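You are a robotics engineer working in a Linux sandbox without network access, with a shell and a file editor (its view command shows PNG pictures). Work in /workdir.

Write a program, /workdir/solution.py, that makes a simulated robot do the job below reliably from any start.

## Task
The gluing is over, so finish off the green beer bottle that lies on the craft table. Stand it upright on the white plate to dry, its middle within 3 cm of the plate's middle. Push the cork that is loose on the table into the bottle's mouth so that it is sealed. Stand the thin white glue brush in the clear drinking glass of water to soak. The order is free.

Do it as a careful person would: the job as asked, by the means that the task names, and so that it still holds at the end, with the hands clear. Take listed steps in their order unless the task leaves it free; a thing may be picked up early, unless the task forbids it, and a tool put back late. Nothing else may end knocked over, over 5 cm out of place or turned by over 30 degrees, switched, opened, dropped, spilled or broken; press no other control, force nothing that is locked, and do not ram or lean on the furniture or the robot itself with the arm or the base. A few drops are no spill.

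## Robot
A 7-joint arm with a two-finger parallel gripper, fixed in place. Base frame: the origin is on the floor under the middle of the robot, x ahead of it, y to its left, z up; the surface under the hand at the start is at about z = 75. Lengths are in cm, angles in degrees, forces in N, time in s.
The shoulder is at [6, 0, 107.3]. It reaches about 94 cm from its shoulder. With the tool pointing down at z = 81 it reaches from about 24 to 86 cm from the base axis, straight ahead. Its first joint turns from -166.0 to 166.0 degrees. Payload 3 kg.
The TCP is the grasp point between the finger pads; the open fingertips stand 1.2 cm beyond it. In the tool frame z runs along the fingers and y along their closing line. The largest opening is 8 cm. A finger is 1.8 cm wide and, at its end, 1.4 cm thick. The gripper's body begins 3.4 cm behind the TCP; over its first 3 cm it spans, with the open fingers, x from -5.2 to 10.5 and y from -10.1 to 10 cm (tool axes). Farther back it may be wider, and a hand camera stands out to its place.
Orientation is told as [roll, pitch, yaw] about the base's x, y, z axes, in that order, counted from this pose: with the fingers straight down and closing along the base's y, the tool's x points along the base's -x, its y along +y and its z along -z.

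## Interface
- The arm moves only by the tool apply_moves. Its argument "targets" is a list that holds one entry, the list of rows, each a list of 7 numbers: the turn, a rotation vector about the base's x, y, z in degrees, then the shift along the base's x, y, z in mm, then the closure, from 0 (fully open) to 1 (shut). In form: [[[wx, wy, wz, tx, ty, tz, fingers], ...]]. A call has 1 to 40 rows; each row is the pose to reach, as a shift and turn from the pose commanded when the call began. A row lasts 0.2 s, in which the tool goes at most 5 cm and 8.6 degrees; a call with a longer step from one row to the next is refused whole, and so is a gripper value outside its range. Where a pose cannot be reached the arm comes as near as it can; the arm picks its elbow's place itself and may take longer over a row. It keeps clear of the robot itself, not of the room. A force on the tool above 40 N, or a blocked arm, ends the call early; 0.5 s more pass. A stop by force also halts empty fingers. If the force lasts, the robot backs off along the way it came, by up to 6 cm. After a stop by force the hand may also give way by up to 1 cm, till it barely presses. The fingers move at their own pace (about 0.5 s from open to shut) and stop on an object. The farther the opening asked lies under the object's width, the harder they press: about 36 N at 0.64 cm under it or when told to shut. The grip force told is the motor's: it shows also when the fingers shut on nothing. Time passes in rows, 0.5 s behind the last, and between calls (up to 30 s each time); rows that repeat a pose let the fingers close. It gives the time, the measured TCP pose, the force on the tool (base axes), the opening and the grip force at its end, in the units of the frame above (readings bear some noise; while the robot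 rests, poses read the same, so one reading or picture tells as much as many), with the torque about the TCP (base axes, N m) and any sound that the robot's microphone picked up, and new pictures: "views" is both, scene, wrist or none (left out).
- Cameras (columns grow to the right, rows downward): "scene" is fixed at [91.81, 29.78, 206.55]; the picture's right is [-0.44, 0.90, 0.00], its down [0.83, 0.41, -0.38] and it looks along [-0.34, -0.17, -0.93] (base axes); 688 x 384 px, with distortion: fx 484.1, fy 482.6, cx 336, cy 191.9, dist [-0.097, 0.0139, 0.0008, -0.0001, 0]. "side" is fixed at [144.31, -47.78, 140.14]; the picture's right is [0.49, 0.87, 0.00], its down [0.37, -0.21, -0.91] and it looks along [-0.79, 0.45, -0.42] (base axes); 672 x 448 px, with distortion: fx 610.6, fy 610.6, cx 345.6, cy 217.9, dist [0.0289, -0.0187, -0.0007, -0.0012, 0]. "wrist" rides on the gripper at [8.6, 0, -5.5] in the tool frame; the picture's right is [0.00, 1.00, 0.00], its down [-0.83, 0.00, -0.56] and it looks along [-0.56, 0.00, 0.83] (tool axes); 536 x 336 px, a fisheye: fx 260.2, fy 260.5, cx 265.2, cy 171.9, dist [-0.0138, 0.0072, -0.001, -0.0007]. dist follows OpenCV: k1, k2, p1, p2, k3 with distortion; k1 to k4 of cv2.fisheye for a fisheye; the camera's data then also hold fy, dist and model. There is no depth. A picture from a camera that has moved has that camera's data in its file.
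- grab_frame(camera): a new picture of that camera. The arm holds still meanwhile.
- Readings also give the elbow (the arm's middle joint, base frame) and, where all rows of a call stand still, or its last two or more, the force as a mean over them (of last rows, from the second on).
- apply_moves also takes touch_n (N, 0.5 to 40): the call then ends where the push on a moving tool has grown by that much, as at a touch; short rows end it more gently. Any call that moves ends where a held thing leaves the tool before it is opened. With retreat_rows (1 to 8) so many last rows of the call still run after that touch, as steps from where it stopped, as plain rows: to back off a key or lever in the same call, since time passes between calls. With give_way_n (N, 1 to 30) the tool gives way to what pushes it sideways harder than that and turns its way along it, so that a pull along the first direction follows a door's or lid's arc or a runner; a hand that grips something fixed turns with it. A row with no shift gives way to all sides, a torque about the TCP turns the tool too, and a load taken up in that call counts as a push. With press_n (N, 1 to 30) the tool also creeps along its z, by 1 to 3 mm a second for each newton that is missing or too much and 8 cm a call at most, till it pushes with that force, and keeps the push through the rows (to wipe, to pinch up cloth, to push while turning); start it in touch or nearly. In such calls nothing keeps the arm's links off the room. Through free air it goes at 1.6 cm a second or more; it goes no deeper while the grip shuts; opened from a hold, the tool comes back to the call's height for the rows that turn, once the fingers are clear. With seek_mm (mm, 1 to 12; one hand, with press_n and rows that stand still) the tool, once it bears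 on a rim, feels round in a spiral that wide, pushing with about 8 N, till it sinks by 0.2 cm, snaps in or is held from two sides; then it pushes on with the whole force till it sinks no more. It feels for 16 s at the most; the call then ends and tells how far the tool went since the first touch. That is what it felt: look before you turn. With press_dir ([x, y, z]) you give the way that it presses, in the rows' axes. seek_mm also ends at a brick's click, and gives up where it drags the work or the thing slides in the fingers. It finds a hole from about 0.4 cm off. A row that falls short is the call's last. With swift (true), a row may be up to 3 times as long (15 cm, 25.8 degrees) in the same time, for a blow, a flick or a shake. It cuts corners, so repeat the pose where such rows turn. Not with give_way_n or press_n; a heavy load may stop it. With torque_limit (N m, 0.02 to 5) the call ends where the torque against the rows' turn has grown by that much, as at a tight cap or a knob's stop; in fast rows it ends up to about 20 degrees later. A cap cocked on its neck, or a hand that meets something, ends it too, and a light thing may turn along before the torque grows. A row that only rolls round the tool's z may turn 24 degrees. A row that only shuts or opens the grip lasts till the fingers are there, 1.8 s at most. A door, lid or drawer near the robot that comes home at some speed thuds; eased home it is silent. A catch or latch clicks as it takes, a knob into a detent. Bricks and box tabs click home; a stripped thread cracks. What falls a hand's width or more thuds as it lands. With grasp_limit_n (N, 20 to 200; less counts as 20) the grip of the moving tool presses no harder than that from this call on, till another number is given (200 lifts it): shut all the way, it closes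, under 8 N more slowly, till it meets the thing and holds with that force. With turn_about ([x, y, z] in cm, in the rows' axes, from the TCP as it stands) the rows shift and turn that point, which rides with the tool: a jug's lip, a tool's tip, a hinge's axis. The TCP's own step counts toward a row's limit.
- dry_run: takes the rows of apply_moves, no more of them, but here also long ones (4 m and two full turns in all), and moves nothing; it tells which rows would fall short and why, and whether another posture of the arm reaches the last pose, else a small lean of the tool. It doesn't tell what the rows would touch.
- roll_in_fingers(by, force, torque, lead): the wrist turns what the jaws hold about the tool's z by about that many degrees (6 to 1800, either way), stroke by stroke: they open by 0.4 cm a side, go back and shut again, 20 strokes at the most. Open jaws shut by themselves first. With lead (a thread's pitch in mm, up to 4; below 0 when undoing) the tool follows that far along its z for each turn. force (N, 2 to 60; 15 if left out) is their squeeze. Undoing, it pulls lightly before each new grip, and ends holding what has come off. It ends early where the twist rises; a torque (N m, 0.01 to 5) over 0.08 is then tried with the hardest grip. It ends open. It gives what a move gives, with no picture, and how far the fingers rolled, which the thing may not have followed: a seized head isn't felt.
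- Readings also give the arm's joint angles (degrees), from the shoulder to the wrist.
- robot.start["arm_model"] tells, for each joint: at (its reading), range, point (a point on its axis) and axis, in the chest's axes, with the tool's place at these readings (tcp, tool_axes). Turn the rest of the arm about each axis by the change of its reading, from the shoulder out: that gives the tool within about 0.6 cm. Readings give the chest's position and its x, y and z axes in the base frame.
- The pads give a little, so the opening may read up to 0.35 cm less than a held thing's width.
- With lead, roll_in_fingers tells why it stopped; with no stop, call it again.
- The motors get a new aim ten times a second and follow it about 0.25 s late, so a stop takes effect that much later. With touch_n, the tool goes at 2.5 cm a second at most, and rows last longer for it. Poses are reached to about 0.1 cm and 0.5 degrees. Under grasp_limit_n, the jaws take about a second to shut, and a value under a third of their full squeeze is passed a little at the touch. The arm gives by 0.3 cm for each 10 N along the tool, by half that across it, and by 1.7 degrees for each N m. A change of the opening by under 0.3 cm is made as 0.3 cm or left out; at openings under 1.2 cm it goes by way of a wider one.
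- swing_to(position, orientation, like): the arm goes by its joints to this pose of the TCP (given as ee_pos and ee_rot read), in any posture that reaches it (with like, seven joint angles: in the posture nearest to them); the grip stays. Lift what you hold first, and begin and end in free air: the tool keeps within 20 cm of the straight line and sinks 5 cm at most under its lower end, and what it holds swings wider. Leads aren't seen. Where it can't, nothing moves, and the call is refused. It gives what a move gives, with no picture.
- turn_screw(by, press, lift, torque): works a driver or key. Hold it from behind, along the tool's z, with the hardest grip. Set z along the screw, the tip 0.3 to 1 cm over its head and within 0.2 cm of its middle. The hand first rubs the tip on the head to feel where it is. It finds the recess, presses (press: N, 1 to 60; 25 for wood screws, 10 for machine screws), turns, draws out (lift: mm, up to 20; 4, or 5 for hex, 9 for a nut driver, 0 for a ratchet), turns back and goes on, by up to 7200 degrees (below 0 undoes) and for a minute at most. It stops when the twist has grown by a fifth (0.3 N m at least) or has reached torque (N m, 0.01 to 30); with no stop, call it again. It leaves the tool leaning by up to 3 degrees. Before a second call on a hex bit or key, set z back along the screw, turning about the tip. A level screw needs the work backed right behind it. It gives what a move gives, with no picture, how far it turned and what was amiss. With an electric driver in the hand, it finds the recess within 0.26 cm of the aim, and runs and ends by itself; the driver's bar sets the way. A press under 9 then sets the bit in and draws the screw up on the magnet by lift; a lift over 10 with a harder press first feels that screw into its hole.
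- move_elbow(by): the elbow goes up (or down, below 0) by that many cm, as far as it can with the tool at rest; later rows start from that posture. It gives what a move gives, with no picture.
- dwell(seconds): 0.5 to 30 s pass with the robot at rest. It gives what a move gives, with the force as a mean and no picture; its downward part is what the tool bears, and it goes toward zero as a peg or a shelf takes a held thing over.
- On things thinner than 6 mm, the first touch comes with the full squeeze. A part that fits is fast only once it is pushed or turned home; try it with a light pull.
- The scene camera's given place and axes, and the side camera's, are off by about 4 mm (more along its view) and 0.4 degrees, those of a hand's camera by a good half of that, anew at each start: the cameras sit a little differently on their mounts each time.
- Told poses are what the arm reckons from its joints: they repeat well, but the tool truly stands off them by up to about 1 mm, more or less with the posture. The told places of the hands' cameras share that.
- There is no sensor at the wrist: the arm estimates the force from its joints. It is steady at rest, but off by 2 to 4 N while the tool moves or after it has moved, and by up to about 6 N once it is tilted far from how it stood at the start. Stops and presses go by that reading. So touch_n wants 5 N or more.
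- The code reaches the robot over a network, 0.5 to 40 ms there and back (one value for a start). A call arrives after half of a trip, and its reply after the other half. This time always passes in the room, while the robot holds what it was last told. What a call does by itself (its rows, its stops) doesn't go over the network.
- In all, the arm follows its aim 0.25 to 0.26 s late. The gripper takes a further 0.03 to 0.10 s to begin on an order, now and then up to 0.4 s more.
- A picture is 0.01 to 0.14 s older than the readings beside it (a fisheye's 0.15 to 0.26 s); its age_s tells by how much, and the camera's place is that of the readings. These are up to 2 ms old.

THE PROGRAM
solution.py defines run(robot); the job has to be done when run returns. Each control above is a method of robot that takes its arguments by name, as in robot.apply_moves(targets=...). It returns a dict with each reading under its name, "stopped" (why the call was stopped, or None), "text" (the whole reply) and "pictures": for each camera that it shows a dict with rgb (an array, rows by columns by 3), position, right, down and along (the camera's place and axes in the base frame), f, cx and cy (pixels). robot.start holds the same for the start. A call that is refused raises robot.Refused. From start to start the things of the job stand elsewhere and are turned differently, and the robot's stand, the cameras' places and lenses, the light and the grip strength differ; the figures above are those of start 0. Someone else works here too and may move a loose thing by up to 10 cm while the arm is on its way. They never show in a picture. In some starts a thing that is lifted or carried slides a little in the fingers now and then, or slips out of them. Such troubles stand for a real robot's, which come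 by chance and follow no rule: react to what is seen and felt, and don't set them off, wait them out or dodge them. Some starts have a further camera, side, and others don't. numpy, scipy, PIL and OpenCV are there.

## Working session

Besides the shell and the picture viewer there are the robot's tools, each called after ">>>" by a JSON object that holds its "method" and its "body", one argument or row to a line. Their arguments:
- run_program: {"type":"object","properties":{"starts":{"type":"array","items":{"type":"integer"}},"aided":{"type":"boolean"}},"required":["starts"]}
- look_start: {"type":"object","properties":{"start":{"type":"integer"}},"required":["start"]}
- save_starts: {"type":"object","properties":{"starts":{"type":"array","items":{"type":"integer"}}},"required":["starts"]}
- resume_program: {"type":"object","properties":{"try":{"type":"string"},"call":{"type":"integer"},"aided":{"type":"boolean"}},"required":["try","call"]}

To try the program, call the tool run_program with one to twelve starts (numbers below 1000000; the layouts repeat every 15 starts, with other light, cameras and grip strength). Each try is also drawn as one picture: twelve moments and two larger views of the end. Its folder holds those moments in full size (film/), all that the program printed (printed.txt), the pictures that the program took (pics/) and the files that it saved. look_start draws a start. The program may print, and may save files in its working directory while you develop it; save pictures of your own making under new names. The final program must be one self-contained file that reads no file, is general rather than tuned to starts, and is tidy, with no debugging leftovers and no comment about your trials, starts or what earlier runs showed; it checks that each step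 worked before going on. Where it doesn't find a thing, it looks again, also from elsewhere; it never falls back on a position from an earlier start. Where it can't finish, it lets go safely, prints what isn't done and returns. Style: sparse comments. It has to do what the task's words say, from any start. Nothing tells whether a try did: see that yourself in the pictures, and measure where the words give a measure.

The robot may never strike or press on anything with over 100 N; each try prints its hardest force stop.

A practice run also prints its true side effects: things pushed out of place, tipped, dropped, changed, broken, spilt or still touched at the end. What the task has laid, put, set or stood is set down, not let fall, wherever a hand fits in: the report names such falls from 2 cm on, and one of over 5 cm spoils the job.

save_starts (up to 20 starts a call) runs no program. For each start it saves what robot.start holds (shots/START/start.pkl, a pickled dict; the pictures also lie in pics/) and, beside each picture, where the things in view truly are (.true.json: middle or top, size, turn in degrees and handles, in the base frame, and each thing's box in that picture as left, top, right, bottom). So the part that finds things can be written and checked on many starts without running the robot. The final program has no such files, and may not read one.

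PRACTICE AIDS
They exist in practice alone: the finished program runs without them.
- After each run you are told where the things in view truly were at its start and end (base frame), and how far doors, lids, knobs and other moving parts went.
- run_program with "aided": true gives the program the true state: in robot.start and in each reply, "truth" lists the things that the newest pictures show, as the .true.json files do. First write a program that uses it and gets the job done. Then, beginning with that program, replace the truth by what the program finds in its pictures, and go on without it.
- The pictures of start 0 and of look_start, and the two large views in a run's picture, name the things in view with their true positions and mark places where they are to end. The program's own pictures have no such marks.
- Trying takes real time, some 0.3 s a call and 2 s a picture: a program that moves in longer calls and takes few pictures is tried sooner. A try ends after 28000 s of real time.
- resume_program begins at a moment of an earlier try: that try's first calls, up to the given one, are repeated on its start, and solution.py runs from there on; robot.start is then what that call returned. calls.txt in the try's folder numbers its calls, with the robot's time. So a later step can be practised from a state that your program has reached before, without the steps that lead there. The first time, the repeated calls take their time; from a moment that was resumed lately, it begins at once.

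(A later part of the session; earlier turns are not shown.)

```bash
cd /workdir; cat src/30_view.py src/40_find.py
```

```text
# ---------------------------------------------------------------- pictures

def disc(radius):
    return cv2.getStructuringElement(cv2.MORPH_ELLIPSE, (2 * radius + 1, 2 * radius + 1))


def ramp(x, zero, one):
    return np.clip((x - zero) / (one - zero), 0, 1).astype(np.float32)


class View:
    """One picture with its camera, and colour cues measured against the table's wood."""

    def __init__(self, picture):
        self.rgb = np.asarray(picture["rgb"])
        self.eye = np.array(picture["position"], float)
        self.axes = Rotation.from_matrix([picture["right"], picture["down"], picture["along"]]).as_matrix()
        self.focal = np.array([picture["f"], picture.get("fy", picture["f"])])
        self.centre = np.array([picture["cx"], picture["cy"]])
        self.dist = np.r_[picture.get("dist", []), np.zeros(5)][:5]
        self.fisheye = picture.get("model") == "fisheye"
        rows, columns = np.indices(self.rgb.shape[:2])
        off_centre = np.hypot(columns - self.centre[0], rows - self.centre[1]) / self.focal[0]
        self.clear = (off_centre < (1.0 if self.fisheye else 9)).astype(np.float32)

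    def project(self, points):
        x, y, z = np.moveaxis((points - self.eye) @ self.axes.T, -1, 0)
        d = self.dist
        if self.fisheye:
            r = np.hypot(x, y) + 1e-9
            t = np.arctan2(r, z).clip(0, 1.5)
            k = t * np.polyval([d[3], d[2], d[1], d[0], 1], t * t) / r
            return np.stack([x * k, y * k], -1) * self.focal + self.centre
        x, y = x / np.maximum(z, 1e-3), y / np.maximum(z, 1e-3)
        r2 = np.minimum(x * x + y * y, 2)
        k = np.polyval([d[4], d[1], d[0], 1], r2) + (2 * d[2] * y + 2 * d[3] * x).clip(-0.1, 0.1)
        return np.stack([x * k + d[3] * r2, y * k + d[2] * r2], -1) * self.focal + self.centre

    def ray(self, pixel):
        def direction(xy):
            return unit(np.r_[xy, 1] @ self.axes)
        return direction(optimize.least_squares(lambda xy: self.project(self.eye + direction(xy)) - pixel,
                                                (pixel - self.centre) / self.focal).x)

    def read(self, cue, pixels):
        image = getattr(self, cue)
        at = [pixels[..., 1], pixels[..., 0]]
        if image.ndim == 3:
            return np.stack([ndimage.map_coordinates(plane, at, order=1) for plane in image], -1)
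        return ndimage.map_coordinates(image, at, order=1)

    def hide(self, centres, radii):
        """Mark what lies behind these balls as unseen."""
        for centre, radius in zip(centres, radii):
            sight = unit(centre - self.eye)
            if sight @ self.axes[2] > 0.2:
                u = unit(np.cross(sight, self.axes[1]))
                ring = centre + radius * heading(np.arange(0, 360, 20.0))[:, :2] @ [u, np.cross(sight, u)]
                cv2.fillPoly(self.clear, [self.project(ring).clip(-5000, 5000).astype(np.int32)], 0)

    @cached_property
    def colour(self):
        """Log brightness, redness and yellowness; all are zero on the bare table."""
        rgb = cv2.GaussianBlur(self.rgb.astype(np.float32), (0, 0), 0.6) + 8
        r, g, b = np.moveaxis(rgb, -1, 0)
        woody = (g > 100) & (r > 1.15 * g) & (r < 1.6 * g) & (b > 0.45 * g) & (b < 0.68 * g)
        wood = np.median(rgb[woody], 0) if woody.mean() > 0.03 else np.float32([240, 178, 103])
        r, g, b = np.moveaxis(np.log(rgb / wood), -1, 0)
        return np.stack([g, r - g, g - b])

    def patches(self, low, high, radius):
        colour = cv2.GaussianBlur(np.dstack(self.colour), (0, 0), 0.8)
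        mask = ((colour > low) & (colour < high)).all(2)
        return cv2.morphologyEx(mask.astype(np.float32), cv2.MORPH_OPEN, disc(radius))

    @cached_property
    def wood(self):
        return self.patches([-0.7, -0.24, -0.14], [1, 0.16, 0.14], 4)

    @cached_property
    def floor(self):
        return self.patches([-1.9, 0.03, -0.42], [-0.6, 0.45, 0.08], 7)

    @cached_property
    def green(self):
        _, red, yellow = self.colour
        green = ramp(red - 0.4 * np.minimum(yellow, 0), -0.08, -0.4) * ramp(yellow, -0.65, -0.5)
        return cv2.morphologyEx(green, cv2.MORPH_CLOSE, disc(3))

    @cached_property
    def pale(self):
        return ramp(self.colour[2], 0, -0.55) * ramp(self.colour[1], -0.6, -0.45)

    @cached_property
    def white(self):
        return self.pale * ramp(self.colour[0], -0.55, -0.1)

    @cached_property
    def brown(self):
        light, red, yellow = self.colour
        return (ramp(light, 0.3, 0.15) * ramp(light, -1.7, -1.3)
                * ramp(np.abs(red - 0.14), 0.32, 0.22) * ramp(np.abs(yellow - 0.08), 0.45, 0.33))

    @cached_property
    def dark(self):
        return ramp(self.colour[0], 0.2, -1.2)

    @cached_property
    def ruddy(self):
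        _, red, yellow = self.colour
        return ramp(red - 0.4 * yellow, -0.05, 0.25)

    @cached_property
    def pale_line(self):
        return np.minimum(cv2.morphologyEx(self.pale, cv2.MORPH_TOPHAT, disc(8)), 0.5)

    @cached_property
    def dark_line(self):
        return ramp(cv2.morphologyEx(self.colour[0], cv2.MORPH_BLACKHAT, disc(3)), 0, 0.7)


# Middles of the open finger pads as the hand's camera sees them, tool frame.
PADS = np.array([[0.0, -4.45, 0.27], [0.0, 4.45, 0.27]])


def locate_hand_camera(views, pose):
    """The camera's place in the tool frame, from where the pads show; None if they do not."""
    view = views[-1]
    bright = np.percentile([v.rgb.max(2) for v in views], 75, axis=0)
    _, _, stats, middles = cv2.connectedComponentsWithStats((bright < 0.52 * np.median(bright)).astype(np.uint8))
    lhs, rhs = np.zeros((3, 3)), np.zeros(3)
    for pad in PADS:
        miss = np.linalg.norm(middles - view.project(pose.p + pose.R @ pad), axis=1)
        miss[(stats[:, 4] < 1100) | (stats[:, 4] > 2200)] = np.inf
        if miss.min() > 30:
            return None
        ray = view.ray(middles[miss.argmin()]) @ pose.R
        across = np.eye(3) - np.outer(ray, ray)
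        lhs, rhs = lhs + across, rhs + across @ pad
    return np.linalg.solve(lhs, rhs)


# ---------------------------------------------------------------- finding things

class Thing(namedtuple("Thing", "foot axis score", defaults=(1.0,))):
    """A round thing: the middle of its foot, and the way from there to its head."""

    def at(self, t):
        return self.foot + t * self.axis

    def seen_from(self, pose):
        return Thing((self.foot - pose.p) @ pose.R, self.axis @ pose.R, self.score)

    def carried_to(self, pose):
        return Thing(pose.p + pose.R @ self.foot, pose.R @ self.axis, self.score)

    @property
    def upright(self):
        return self.axis[2] > 0.95


class Outline:
    """The visible edge of a round thing, and the cue that is higher inside each piece of it.

    Sides are (cue, points, t0, r0, t1, r1); rims are (cue, points, t, r, dr/dt, facing).
    Gaps are like sides, at places where no such edge may show.
    """
    CONTRAST = {"green": 0.6, "pale": 0.4, "white": 0.4, "dark": 0.4, "ruddy": 0.3, "dark_line": 0.5, "colour": 0.3}

    def __init__(self, sides=(), rims=(), gaps=()):
        rows, cues = [], []
        for cue, n, t0, r0, t1, r1 in (*gaps, *sides):
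            rows += [(t0 + k * (t1 - t0), r0 + k * (r1 - r0), (r1 - r0) / (t1 - t0), side, 0, 0)
                     for k in (np.arange(n) + 0.5) / n for side in (-1, 1)]
            cues += [cue] * 2 * n
        for cue, n, t, r, slope, facing in rims:
            rows += [(t, r, slope, 0, facing, 2 * np.pi * (k + 0.5) / n) for k in range(n)]
            cues += [cue] * n
        self.t, self.r, self.slope, self.side, self.facing, self.phase = np.array(rows).T
        self.cues = {cue: np.array(cues) == cue for cue in cues}
        self.in_gap = np.arange(len(rows)) < sum(2 * gap[1] for gap in gaps)

    def trace(self, eye, feet, axes):
        """Edge points, their outward normals and whether they show, for many placings at once."""
        axes, to_eye = axes[:, None], (eye - feet)[:, None]
        height = (to_eye * axes).sum(-1)
        across = to_eye - height[..., None] * axes
        distance, u = np.linalg.norm(across, axis=-1), unit(across)
        v = np.cross(axes, u)
        graze = (self.r + self.slope * (height - self.t)) / (distance + 1e-6)
        on_side = self.side != 0
        phase = np.where(on_side, self.side * np.arccos(graze.clip(-1, 1)), self.phase)[..., None]
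        radial = np.cos(phase) * u + np.sin(phase) * v
        points = feet[:, None] + self.t[:, None] * axes + self.r[:, None] * radial
        wall, cap, sight = radial - self.slope[:, None] * axes, self.facing[:, None] * axes, eye - points
        wall_seen, cap_seen = (wall * sight).sum(-1, keepdims=True), (cap * sight).sum(-1, keepdims=True)
        normals = np.where(on_side[:, None], wall, wall * np.abs(cap_seen) + cap * np.abs(wall_seen))
        return points, unit(normals), np.where(on_side, np.abs(graze) < 0.9, (wall_seen * cap_seen)[..., 0] < 0)

    def match(self, views, feet, axes, slack):
        """How well each placing agrees with the pictures, up to 1."""
        total, count = 0.0, 0.15 * len(self.t)
        for view in views:
            points, normals, shown = self.trace(view.eye, feet, axes)
            pixel = np.linalg.norm(points - view.eye, axis=-1, keepdims=True) / view.focal[0]
            reach = np.hypot(slack, 1.3 * pixel)
            inner = view.project(points - np.minimum(reach, self.r[:, None]) * normals)
            outer = view.project(points + reach * normals)
            weight = shown * view.read("clear", inner) * view.read("clear", outer)
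            count = count + weight @ ~self.in_gap
            for cue, part in self.cues.items():
                inside, outside = view.read(cue, inner[:, part]), view.read(cue, outer[:, part])
                if cue == "colour":
                    step = np.linalg.norm((inside - outside) * [1, 2.5, 1.5], axis=-1)
                    step = step * view.read("brown", inner[:, part])
                elif cue == "dark_line":
                    step = view.read(cue, view.project(points[:, part])) - (inside + outside) / 4
                else:
                    step = inside - outside
                step = np.where(self.in_gap[part], -np.maximum(step, 0), step)
                total = total + (weight[:, part] * np.tanh(step / self.CONTRAST[cue])).sum(1)
        return total / count

    def fit(self, views, thing, shifts, turns=(), span=1.0, fine=0.03, pull=0.0, pivot=None):
        """Slide and turn a thing, along and about the given axes, till its edge fits the pictures."""
        rng = np.random.default_rng(0)
        pivot = self.t.mean() if pivot is None else pivot
        shifts, turns = np.reshape(shifts, (-1, 3)), np.reshape(turns, (-1, 3)) / max(*np.abs(self.t - pivot), 1)

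        def placings(x):
            axes = Rotation.from_rotvec(x[:, len(shifts):] @ turns).apply(thing.axis)
            return thing.at(pivot) + x[:, :len(shifts)] @ shifts - pivot * axes, axes

        best, spread = np.zeros(len(shifts) + len(turns)), span
        while spread > fine:
            steps = rng.normal(size=(12 * len(best), len(best))) * spread
            x = best + np.r_[steps, -steps, 0 * steps[:1]]
            score = self.match(views, *placings(x), spread * 0.7) - pull * (x * x).sum(1)
            best, spread = x[np.argsort(score)[-4:]].mean(0), spread * 0.72
        feet, axes = placings(best[None])
        return Thing(feet[0], axes[0], float(self.match(views, feet, axes, 0.08 * self.r.mean())[0]))


BOTTLE_LENGTH, BOTTLE_RADIUS = 27.8, 3.75
BRUSH_LENGTH, BRUSH_RADIUS = 18.3, 0.4
CORK_LENGTH, CORK_RADIUS, CORK_DEPTH = 3.2, 0.92, 1.9
GLASS_HEIGHT, GLASS_RADIUS, GLASS_FLOOR = 10.0, 3.4, 0.9
PLATE_HEIGHT, PLATE_RADIUS, PLATE_FLOOR = 2.2, 11.65, 0.35

SHOULDERS = [("green", 3, 16.5, 3.2, 19.5, 2.0), ("green", 2, 19.5, 2.0, 22.2, 1.65),
             ("green", 3, 22.5, 1.9, 25.4, 1.5), ("green", 2, 26, 0.85, BOTTLE_LENGTH, 0.9)]
BOTTLE = Outline([("green", 9, 1, 3.2, 16, 3.25), *SHOULDERS],
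                 [("green", 14, 0.8, 3.1, 0, -1), ("green", 8, BOTTLE_LENGTH, 0.92, 0, 1)])
BOTTLE_TOP = Outline([("green", 3, 12, 3.25, 16, 3.25), *SHOULDERS], [("green", 8, BOTTLE_LENGTH, 0.92, 0, 1)])
HELD_BOTTLE = Outline([("green", 14, 19.3, 2.0, 21.9, 1.68)])
NECK = Outline([("green", 6, 22.5, 1.9, 25.4, 1.5), ("green", 5, 26.3, 0.85, BOTTLE_LENGTH, 0.9)],
               [("green", 24, BOTTLE_LENGTH, 0.95, 0, 1)])
BRUSH = Outline([("dark", 5, 0.5, 0.3, 4.6, 0.3), ("white", 5, 4.9, 0.33, 10, 0.4),
                 ("white", 8, 10, 0.4, BRUSH_LENGTH, 0.18)],
                gaps=[("white", 2, 2.8, 0.3, 4.6, 0.3), ("white", 3, 18.5, 0.2, 21.5, 0.2), ("dark", 2, -2.2, 0.3, -0.2, 0.3)])
CORK_HUE = Outline([("ruddy", 6, 0, 0.75, CORK_LENGTH, 1.07)],
                   [("ruddy", 12, 0, 0.73, 0.1, -1), ("ruddy", 16, CORK_LENGTH, 1.05, 0.1, 1)])
CORK = Outline([("colour", 12, 0.1, 0.76, 3.1, 1.06)],
               [("colour", 20, 0, 0.72, 0.1, -1), ("colour", 24, CORK_LENGTH, 1.04, 0.1, 1)])
CORK_HEAD = Outline([("colour", 6, 2.1, 0.96, 3.1, 1.06)], [("colour", 24, CORK_LENGTH, 1.04, 0.1, 1)])
GLASS = Outline(rims=[("dark_line", 48, GLASS_HEIGHT, GLASS_RADIUS, 50, 1)])
PLATE = Outline(rims=[("pale", 48, PLATE_HEIGHT, PLATE_RADIUS, 50, 1)])
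LEVEL = np.eye(3)[:2]


class Search:
    """Looks for the things of the job in some pictures, within a box on the table."""
    CELL = 0.33
    LEAST = {"plate": 0.68, "glass": 0.35, "bottle": 0.25, "brush": 0.3, "cork": 0.35, "distant_cork": 0.05}

    def __init__(self, views, low, high):
        self.views = views
        x, y = (np.arange(low[i], high[i], self.CELL) for i in (0, 1))
        self.grid = np.stack(np.meshgrid(x, y, [TABLE], indexing="ij"), -1)[:, :, 0]

    @classmethod
    def around(cls, views, p, radius):
        return cls(views, p - radius, p + radius)

    def plan(self, cue, height):
        """The cue, averaged over the pictures, on a level plane above the table."""
        total, count = 0.0, 0.0
        for view in self.views:
            pixels = view.project(self.grid + height * UP)
            weight = view.read("clear", pixels) * (1.0 if view.fisheye else 0.5)
            total, count = total + weight * view.read(cue, pixels), count + weight
        usual = np.median(total[count > 0.1] / count[count > 0.1]) if (count > 0.1).any() else 0
        return ((total + 0.3 * usual) / (count + 0.3)).astype(np.float32)

    @cached_property
    def open_table(self):
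        """How much bare wood lies round each place."""
        return cv2.GaussianBlur(self.plan("wood", 0), (0, 0), 2.5 / self.CELL)

    def spots(self, plan, pattern, size, count, weight, yaws=(0.0,)):
        """Best places and yaws for pattern(along, across), which gives inside and outside masks."""
        k = np.arange(-int(size / self.CELL), int(size / self.CELL) + 1) * self.CELL
        offsets = np.stack(np.meshgrid(k, k, indexing="ij"), -1)
        responses = []
        for yaw in yaws:
            inside, outside = pattern(offsets @ heading(yaw)[:2], offsets @ heading(yaw + 90)[:2])
            responses.append(cv2.filter2D(plan, -1, inside / inside.sum() - outside / outside.sum()))
        response, which = np.max(responses, 0) * weight, np.argmax(responses, 0)
        response[level_gap(self.grid, SHOULDER) > REACH] = -1
        for _ in range(count):
            cell = np.unravel_index(response.argmax(), response.shape)
            yield self.grid[cell], yaws[which[cell]]
            response[level_gap(self.grid, self.grid[cell]) < max(size * 0.7, 2)] = -1

    def round_spots(self, plan, inner, outer, border, count, weight=1.0):
        def ring(a, b):
            r = np.hypot(a, b)
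            return (r >= inner) & (r < outer), (r > outer + 0.3) & (r < outer + border)
        return [p for p, _ in self.spots(plan, ring, outer + border, count, weight)]

    def long_spots(self, plan, length, width, count, weight=1.0):
        def bar(a, b):
            within = np.abs(a) < length / 2
            return within & (np.abs(b) < width / 2), within & (np.abs(np.abs(b) - width / 2 - 1) < 0.5)
        for p, yaw in self.spots(plan, bar, np.hypot(length, width + 3) / 2, count, weight, np.arange(0, 180, 4.0)):
            yield p, heading(yaw)
            yield p, -heading(yaw)

    def facing(self, p):
        """The nearest pictures that show this place."""
        near = p + np.r_[[0 * UP], 5 * LEVEL, -5 * LEVEL]
        views = [v for v in self.views if v.read("clear", v.project(near)).sum() > 1.5] or self.views
        return sorted(views, key=lambda v: np.linalg.norm(v.eye - p) / v.focal[0])[:5]

    def plate(self, guesses):
        spots = self.round_spots(self.plan("pale", PLATE_HEIGHT), 7, PLATE_RADIUS, 2, 2)
        for guess in guesses + [Thing(p, UP) for p in spots]:
            yield PLATE.fit(self.views, guess, LEVEL)

    def glass(self, guesses):
        spots = self.round_spots(self.plan("dark_line", GLASS_HEIGHT), GLASS_RADIUS - 0.25, GLASS_RADIUS + 0.25,
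                                 1, 4, ramp(self.open_table, 0.3, 0.6))
        for guess in guesses + [Thing(p, UP) for p in spots]:
            yield GLASS.fit(self.facing(guess.at(GLASS_HEIGHT)), guess, LEVEL, span=0.3)

    def bottle(self, guesses):
        lying = [Thing(p + BOTTLE_RADIUS * UP - 9.5 * axis, axis)
                 for p, axis in self.long_spots(self.plan("green", BOTTLE_RADIUS), 18, 6, 2)]
        standing = [Thing(p + PLATE_FLOOR * UP, UP) for p in self.round_spots(self.plan("green", 18), 0, 3, 2, 2)]
        for guess in guesses + lying + standing:
            if guess.upright:
                yield BOTTLE_TOP.fit(self.facing(guess.at(18)), guess, LEVEL, span=1.5)
            else:
                yield BOTTLE.fit(self.facing(guess.at(10)), guess, LEVEL, UP, span=1.5)

    def brush(self, guesses):
        spots = self.long_spots(self.plan("pale_line", BRUSH_RADIUS), 15, 0.7, 3)
        for guess in guesses + [Thing(p + BRUSH_RADIUS * UP - 9.5 * axis, axis) for p, axis in spots]:
            yield BRUSH.fit(self.facing(guess.at(9)), guess, [4 * guess.axis, np.cross(guess.axis, UP)], UP, span=0.35)

    def cork_spots(self, count):
        return self.round_spots(self.plan("ruddy", 1.2), 0, 0.9, 1.6, count, ramp(self.open_table, 0.4, 0.85))

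    def distant_cork(self, guesses):
        for guess in guesses + [Thing(p, UP) for p in self.cork_spots(6)]:
            yield CORK_HUE.fit(self.facing(guess.foot), guess, LEVEL, span=0.5, fine=0.1)

    def cork(self, guesses):
        for p in self.cork_spots(2):
            guesses = guesses + [Thing(p, UP), Thing(p + CORK_LENGTH * UP, -UP)]
            guesses += [Thing(p + CORK_RADIUS * UP - CORK_LENGTH / 2 * axis, axis)
                        for axis in unit(heading(np.arange(0, 360, 60.0)) + 0.1 * UP)]
        for guess in guesses:
            rough = CORK_HUE.fit(self.views, guess, LEVEL, UP, span=0.5, fine=0.12)
            yield CORK.fit(self.views, rough, LEVEL, UP, span=0.25, fine=0.02)

    def find(self, name, last=None, least=None):
        """The placings that fit well enough, best first; those like the last one are favoured."""
        def merit(thing):
            if last is None:
                return thing.score
            return thing.score - min(level_gap(thing.foot, last.foot) / 100, 0.1) + 0.06 * (thing.axis @ last.axis)
        things = getattr(self, name)([last] if last else [])
        return sorted((t for t in things if t.score > (least or self.LEAST[name])), key=merit, reverse=True)


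def brush_in_glass(views, glass):
    """The best fit of a brush that leans across the glass."""
    way = heading(np.arange(0, 360, 8.0))
    feet, axes = glass.at(GLASS_FLOOR) - 2.4 * way, unit(UP + 0.56 * way)
    best = BRUSH.match(views, feet, axes, 0.4).argmax()
    return BRUSH.fit(views, Thing(feet[best], axes[best]), LEVEL, LEVEL, span=0.3, pull=0.02)
```

```bash
cd /workdir; cat src/50_room.py src/60_arm.py
```

```text
# ---------------------------------------------------------------- what is in the way

# Each thing as a row of discs: place along its axis, radius, and height above that place.
DISCS = {"plate": [(0, PLATE_RADIUS, PLATE_HEIGHT)],
         "glass": [(0, GLASS_RADIUS + 0.3, GLASS_HEIGHT)],
         "bottle": [(t, 3.8, 3.8) for t in (3, 5, 8, 11, 14, 17)] + [(21, 2.4, 2.4), (24, 2.2, 2), (27, 1.3, 1)],
         "brush": [(t, 0.8, 0.5) for t in np.linspace(0.5, BRUSH_LENGTH - 0.5, 13)],
         "cork": [(1, 1.1, 1), (2.2, 1.1, 1)]}


def votes(views, cue, points):
    """In how many pictures the cue holds at these points."""
    total = 0.0
    for view in views:
        pixels = view.project(points)
        total = total + view.read("clear", pixels) * view.read(cue, pixels)
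    return total


def table_cells(views):
    """A 1 cm grid round the table, where bare wood shows on it, and where the table's top is."""
    span = np.arange(-105.0, 106.0)
    grid = np.stack(np.meshgrid(span, span, [TABLE], indexing="ij"), -1)[:, :, 0]
    bare = votes(views, "wood", grid) > 0.4 * votes(views, "clear", grid) + 0.1
    labels, count = ndimage.label(ndimage.binary_opening(bare))
    if not count:
        raise Setback("the table is not in sight")
    largest = np.argwhere(labels == np.bincount(labels[labels > 0]).argmax())
    corners = cv2.boxPoints(cv2.minAreaRect(largest[:, ::-1].astype(np.float32))).round().astype(np.int32)
    top = cv2.fillConvexPoly(np.zeros(bare.shape, np.uint8), corners, 1)
    box = ndimage.find_objects(cv2.dilate(top, disc(12)))[0]
    return grid[box], bare[box], top[box] > 0


class Room:
    """Heights of the clutter, carved down to where the pictures show table or floor behind it."""
    TALLEST = 30

    def __init__(self, views, things):
        self.grid, bare, top = table_cells(views)
        self.table = self.grid[top]
        self.clutter = 1.0 * (top & ~bare)
        solid = ndimage.binary_erosion(top, iterations=2) & ~bare
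        for height in range(1, self.TALLEST + 1):
            self.clutter[solid] = height
            points = self.grid[solid] + height * UP
            solid[solid] = votes(views, "wood", points) + (height > 3) * votes(views, "floor", points) < 0.9
        self.clutter[self.heights(things, 1.0) > 0] = 0
        self.furnish(things)

    def heights(self, things, margin):
        heights = np.zeros(self.grid.shape[:2])
        for name, thing in things.items():
            for t, radius, rise in DISCS[name]:
                under = level_gap(self.grid, thing.at(t)) < radius + margin
                heights = np.maximum(heights, under * (thing.at(t)[2] + rise - TABLE))
        return heights

    def furnish(self, things):
        """Count these things as obstacles too, in place of the ones before."""
        heights = np.maximum(self.clutter, self.heights(things, 0.0))
        self.field = ndimage.distance_transform_edt(np.arange(48) + 0.5 > heights[..., None]) - 0.5

    def distance(self, points):
        at = np.moveaxis(points - self.grid[0, 0] - 0.5 * UP, -1, 0)
        return ndimage.map_coordinates(self.field, at, order=1, mode="nearest")


# ---------------------------------------------------------------- moving

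# A way to do something: what speaks against it, and the poses it goes through in straight lines.
Way = namedtuple("Way", "cost poses")


class Arm:
    MARGIN = 4.0

    def __init__(self, robot):
        self.robot, self.model = robot, Kinematics(robot.start)
        self.room = None
        self.closure = 0.0
        self.load, self.load_width = np.zeros((0, 4)), 0.0
        self.take(robot.start)
        view = View(robot.start["pictures"]["wrist"])
        self.eye, self.gaze = (view.eye - self.pose.p) @ self.pose.R, view.axes[2] @ self.pose.R
        self.fixed_cameras = [name for name in robot.start["pictures"] if name != "wrist"]

    def take(self, reply):
        R = Rotation.from_euler("xyz", reply["ee_rot"], degrees=True).as_matrix() @ FINGERS_DOWN
        self.pose, self.q = Pose(np.array(reply["ee_pos"], float), R), np.radians(reply["joint angles"])
        self.opening = reply["opening"]
        if self.opening < 0.5 * self.load_width:
            self.unload()
            raise Setback("it slipped out of the fingers")
        return reply

    def unload(self):
        self.load, self.load_width = np.zeros((0, 4)), 0.0

    def tips(self):
        return np.r_[finger_balls(self.opening), self.load]

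    def look(self, camera="wrist", at_load=False):
        view = View(self.robot.grab_frame(camera=camera)["pictures"][camera])
        tips = finger_balls(self.opening) if at_load else self.tips()
        if camera == "wrist":
            view.eye = self.pose.p + self.pose.R @ self.eye
            view.hide(self.pose.p + tips[:, :3] @ self.pose.R.T, tips[:, 3] + 0.3)
            view.clear[int(0.86 * len(view.clear)):] = 0
        else:
            centres, radii = self.model.balls(self.q, tips)
            view.hide(centres[0], radii + 1.0)
        return view

    def viewpoint(self, p, R, distance):
        return Pose(p - R @ (self.eye + distance * self.gaze), R)

    def rows(self, poses, **limits):
        rows = [[*Rotation.from_matrix(pose.R @ self.pose.R.T).as_rotvec(degrees=True),
                 *(10 * (pose.p - self.pose.p)), self.closure] for pose in poses]
        return self.take(self.robot.apply_moves(targets=[np.array(rows).tolist()], **limits))

    def line(self, pose, step, **limits):
        degrees = np.degrees(Rotation.from_matrix(pose.R @ self.pose.R.T).magnitude())
        count = np.ceil(max(np.linalg.norm(pose.p - self.pose.p) / step, degrees / 5, 1))
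        return self.rows(between(self.pose, pose, int(min(count, 40))), **limits)

    def move(self, pose, step=2.0):
        if self.line(pose, step)["stopped"]:
            raise Setback("the arm met something")

    def feel(self, pose, step=0.4, force=7.0):
        """Move till something is touched; tells how much of the way is left."""
        self.line(pose, step, touch_n=force)
        return np.linalg.norm(pose.p - self.pose.p)

    def set_fingers(self, opening):
        self.unload()
        self.closure = 1 - opening / WIDE_OPEN
        if abs(opening - self.opening) > 0.1:
            self.rows([self.pose] * 4)

    def swing(self, goal):
        start = self.q
        count = int(np.ceil(np.degrees(np.abs(goal - start)[:6].max()) / 50 + 1e-6))
        for q in np.linspace(start, goal, count + 1)[1:]:
            tcp, tool, _, _ = self.model.forward(q)
            angles = Rotation.from_matrix(tool[0] @ FINGERS_DOWN).as_euler("xyz", degrees=True)
            reply = self.robot.swing_to(position=tcp[0].tolist(), orientation=angles.tolist(),
                                        like=np.degrees(q).tolist())
            if self.take(reply)["stopped"] or np.linalg.norm(self.pose.p - tcp[0]) > 1.5:
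                raise Setback("the arm did not get through")

    def gaps(self, q, at_work):
        """Free space round each ball of the arm; at work the fingers may come near things."""
        tips = self.tips()
        centres, radii = self.model.balls(q, tips)
        gaps = np.minimum(self.room.distance(centres), level_gap(centres, MAST) - 8) - radii
        table = 3 * (centres[..., 2] - TABLE - radii)
        n = len(tips)
        column = np.maximum(level_gap(centres[:, :n], SHOULDER) - 14, centres[:, :n, 2] - SHOULDER[2] - 15)
        gaps[:, :n] = np.minimum(gaps[:, :n], column - radii[:n])
        if at_work:
            gaps[:, :n], table[:, :n] = gaps[:, :n] + 2.5, np.inf
        return np.minimum(gaps, table)

    def crowding(self, gaps):
        return (np.maximum(1 - gaps / self.MARGIN, 0) ** 2 + np.maximum(1 - gaps, 0) ** 2).sum(-1)

    def plan(self, ways):
        """The poses of the best of these ways, and the posture in which to begin it."""
        ways = list(ways)
        tracks = [way.poses[:1] + [pose for a, b in zip(way.poses, way.poses[1:]) for pose in between(a, b, 3)]
                  for way in ways]
        p, R = (np.array([[pose[i] for pose in track] for track in tracks]) for i in (0, 1))
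        shapes = np.radians([[-0.5 * out, 20, out, 105, twist, 70, roll]
                             for out, twist, roll in product((-45, 0, 45), (-80, 0, 80), (-110, 0, 110))])
        q = np.concatenate([np.r_[[self.q], shapes + np.radians(bearing(first)) * np.eye(7)[0]] for first in p[:, 0]])
        which = np.repeat(np.arange(len(ways)), len(shapes) + 1)
        first, strain, gaps = None, np.zeros(len(q)), np.full((len(q), 1), np.inf)
        for i in range(p.shape[1]):
            q, ok = self.model.solve(q, p[which, i], R[which, i], 8 if i else 40)
            if not ok.any():
                raise Setback("it is out of reach")
            first, q, which = (first if i else q)[ok], q[ok], which[ok]
            strain, gaps = np.maximum(strain[ok], self.model.strain(q)), np.minimum(gaps[ok], self.gaps(q, i > 0))
        cost = (np.array([way.cost for way in ways])[which] + strain + self.crowding(gaps)
                + 0.15 * np.linalg.norm(first - self.q, axis=1) + 100 * (gaps.min(1) < -1))
        best = cost.argmin()
        if cost[best] > 100:
            raise Setback("there is no room for the hand")
        return ways[which[best]].poses, first[best]

    def route(self, goal):
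        """Postures to swing through on the way to the goal, well clear of everything."""
        ends = np.linspace(self.q, goal, 3)
        tcp, tool, _, _ = self.model.forward(ends)
        nodes = [ends[[0, 2]]] + [ends - np.radians(back) * np.eye(7)[1] for back in (12, 25, 40)]
        for up, inward in ((5, 0), (12, 0), (22, 0), (32, 0), (8, 12), (20, 18), (32, 18)):
            q, ok = self.model.solve(ends, tcp + up * UP - inward * heading(bearing(tcp)), tool, 30)
            nodes.append(q[ok])
        nodes = np.concatenate(nodes)
        nodes = nodes[(self.model.strain(nodes) < 3) | (np.arange(len(nodes)) < 2)]
        a, b = np.triu_indices(len(nodes), 1)
        gaps = self.gaps(np.linspace(nodes[a], nodes[b], 30, axis=1).reshape(-1, 7), False).reshape(len(a), 30, -1)
        least = min(self.gaps(nodes[:2], False).min(), 1.5) - 0.5
        length = np.linalg.norm((nodes[a] - nodes[b]) * [1, 1, 1, 1, 0.5, 0.5, 0.3], axis=1)
        graph = np.zeros((len(nodes), len(nodes)))
        graph[a, b] = (gaps.min((1, 2)) > least) * (0.15 + length * (1 + 25 * self.crowding(gaps).mean(1)))
        _, toward = csgraph.dijkstra(graph, directed=False, indices=1, return_predecessors=True)
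        if toward[0] < 0:
            raise Setback("there is no free way there")
        path = [toward[0]]
        while path[-1] != 1:
            path.append(toward[path[-1]])
        return nodes[path]

    def travel(self, goal):
        for q in self.route(goal):
            self.swing(q)
```

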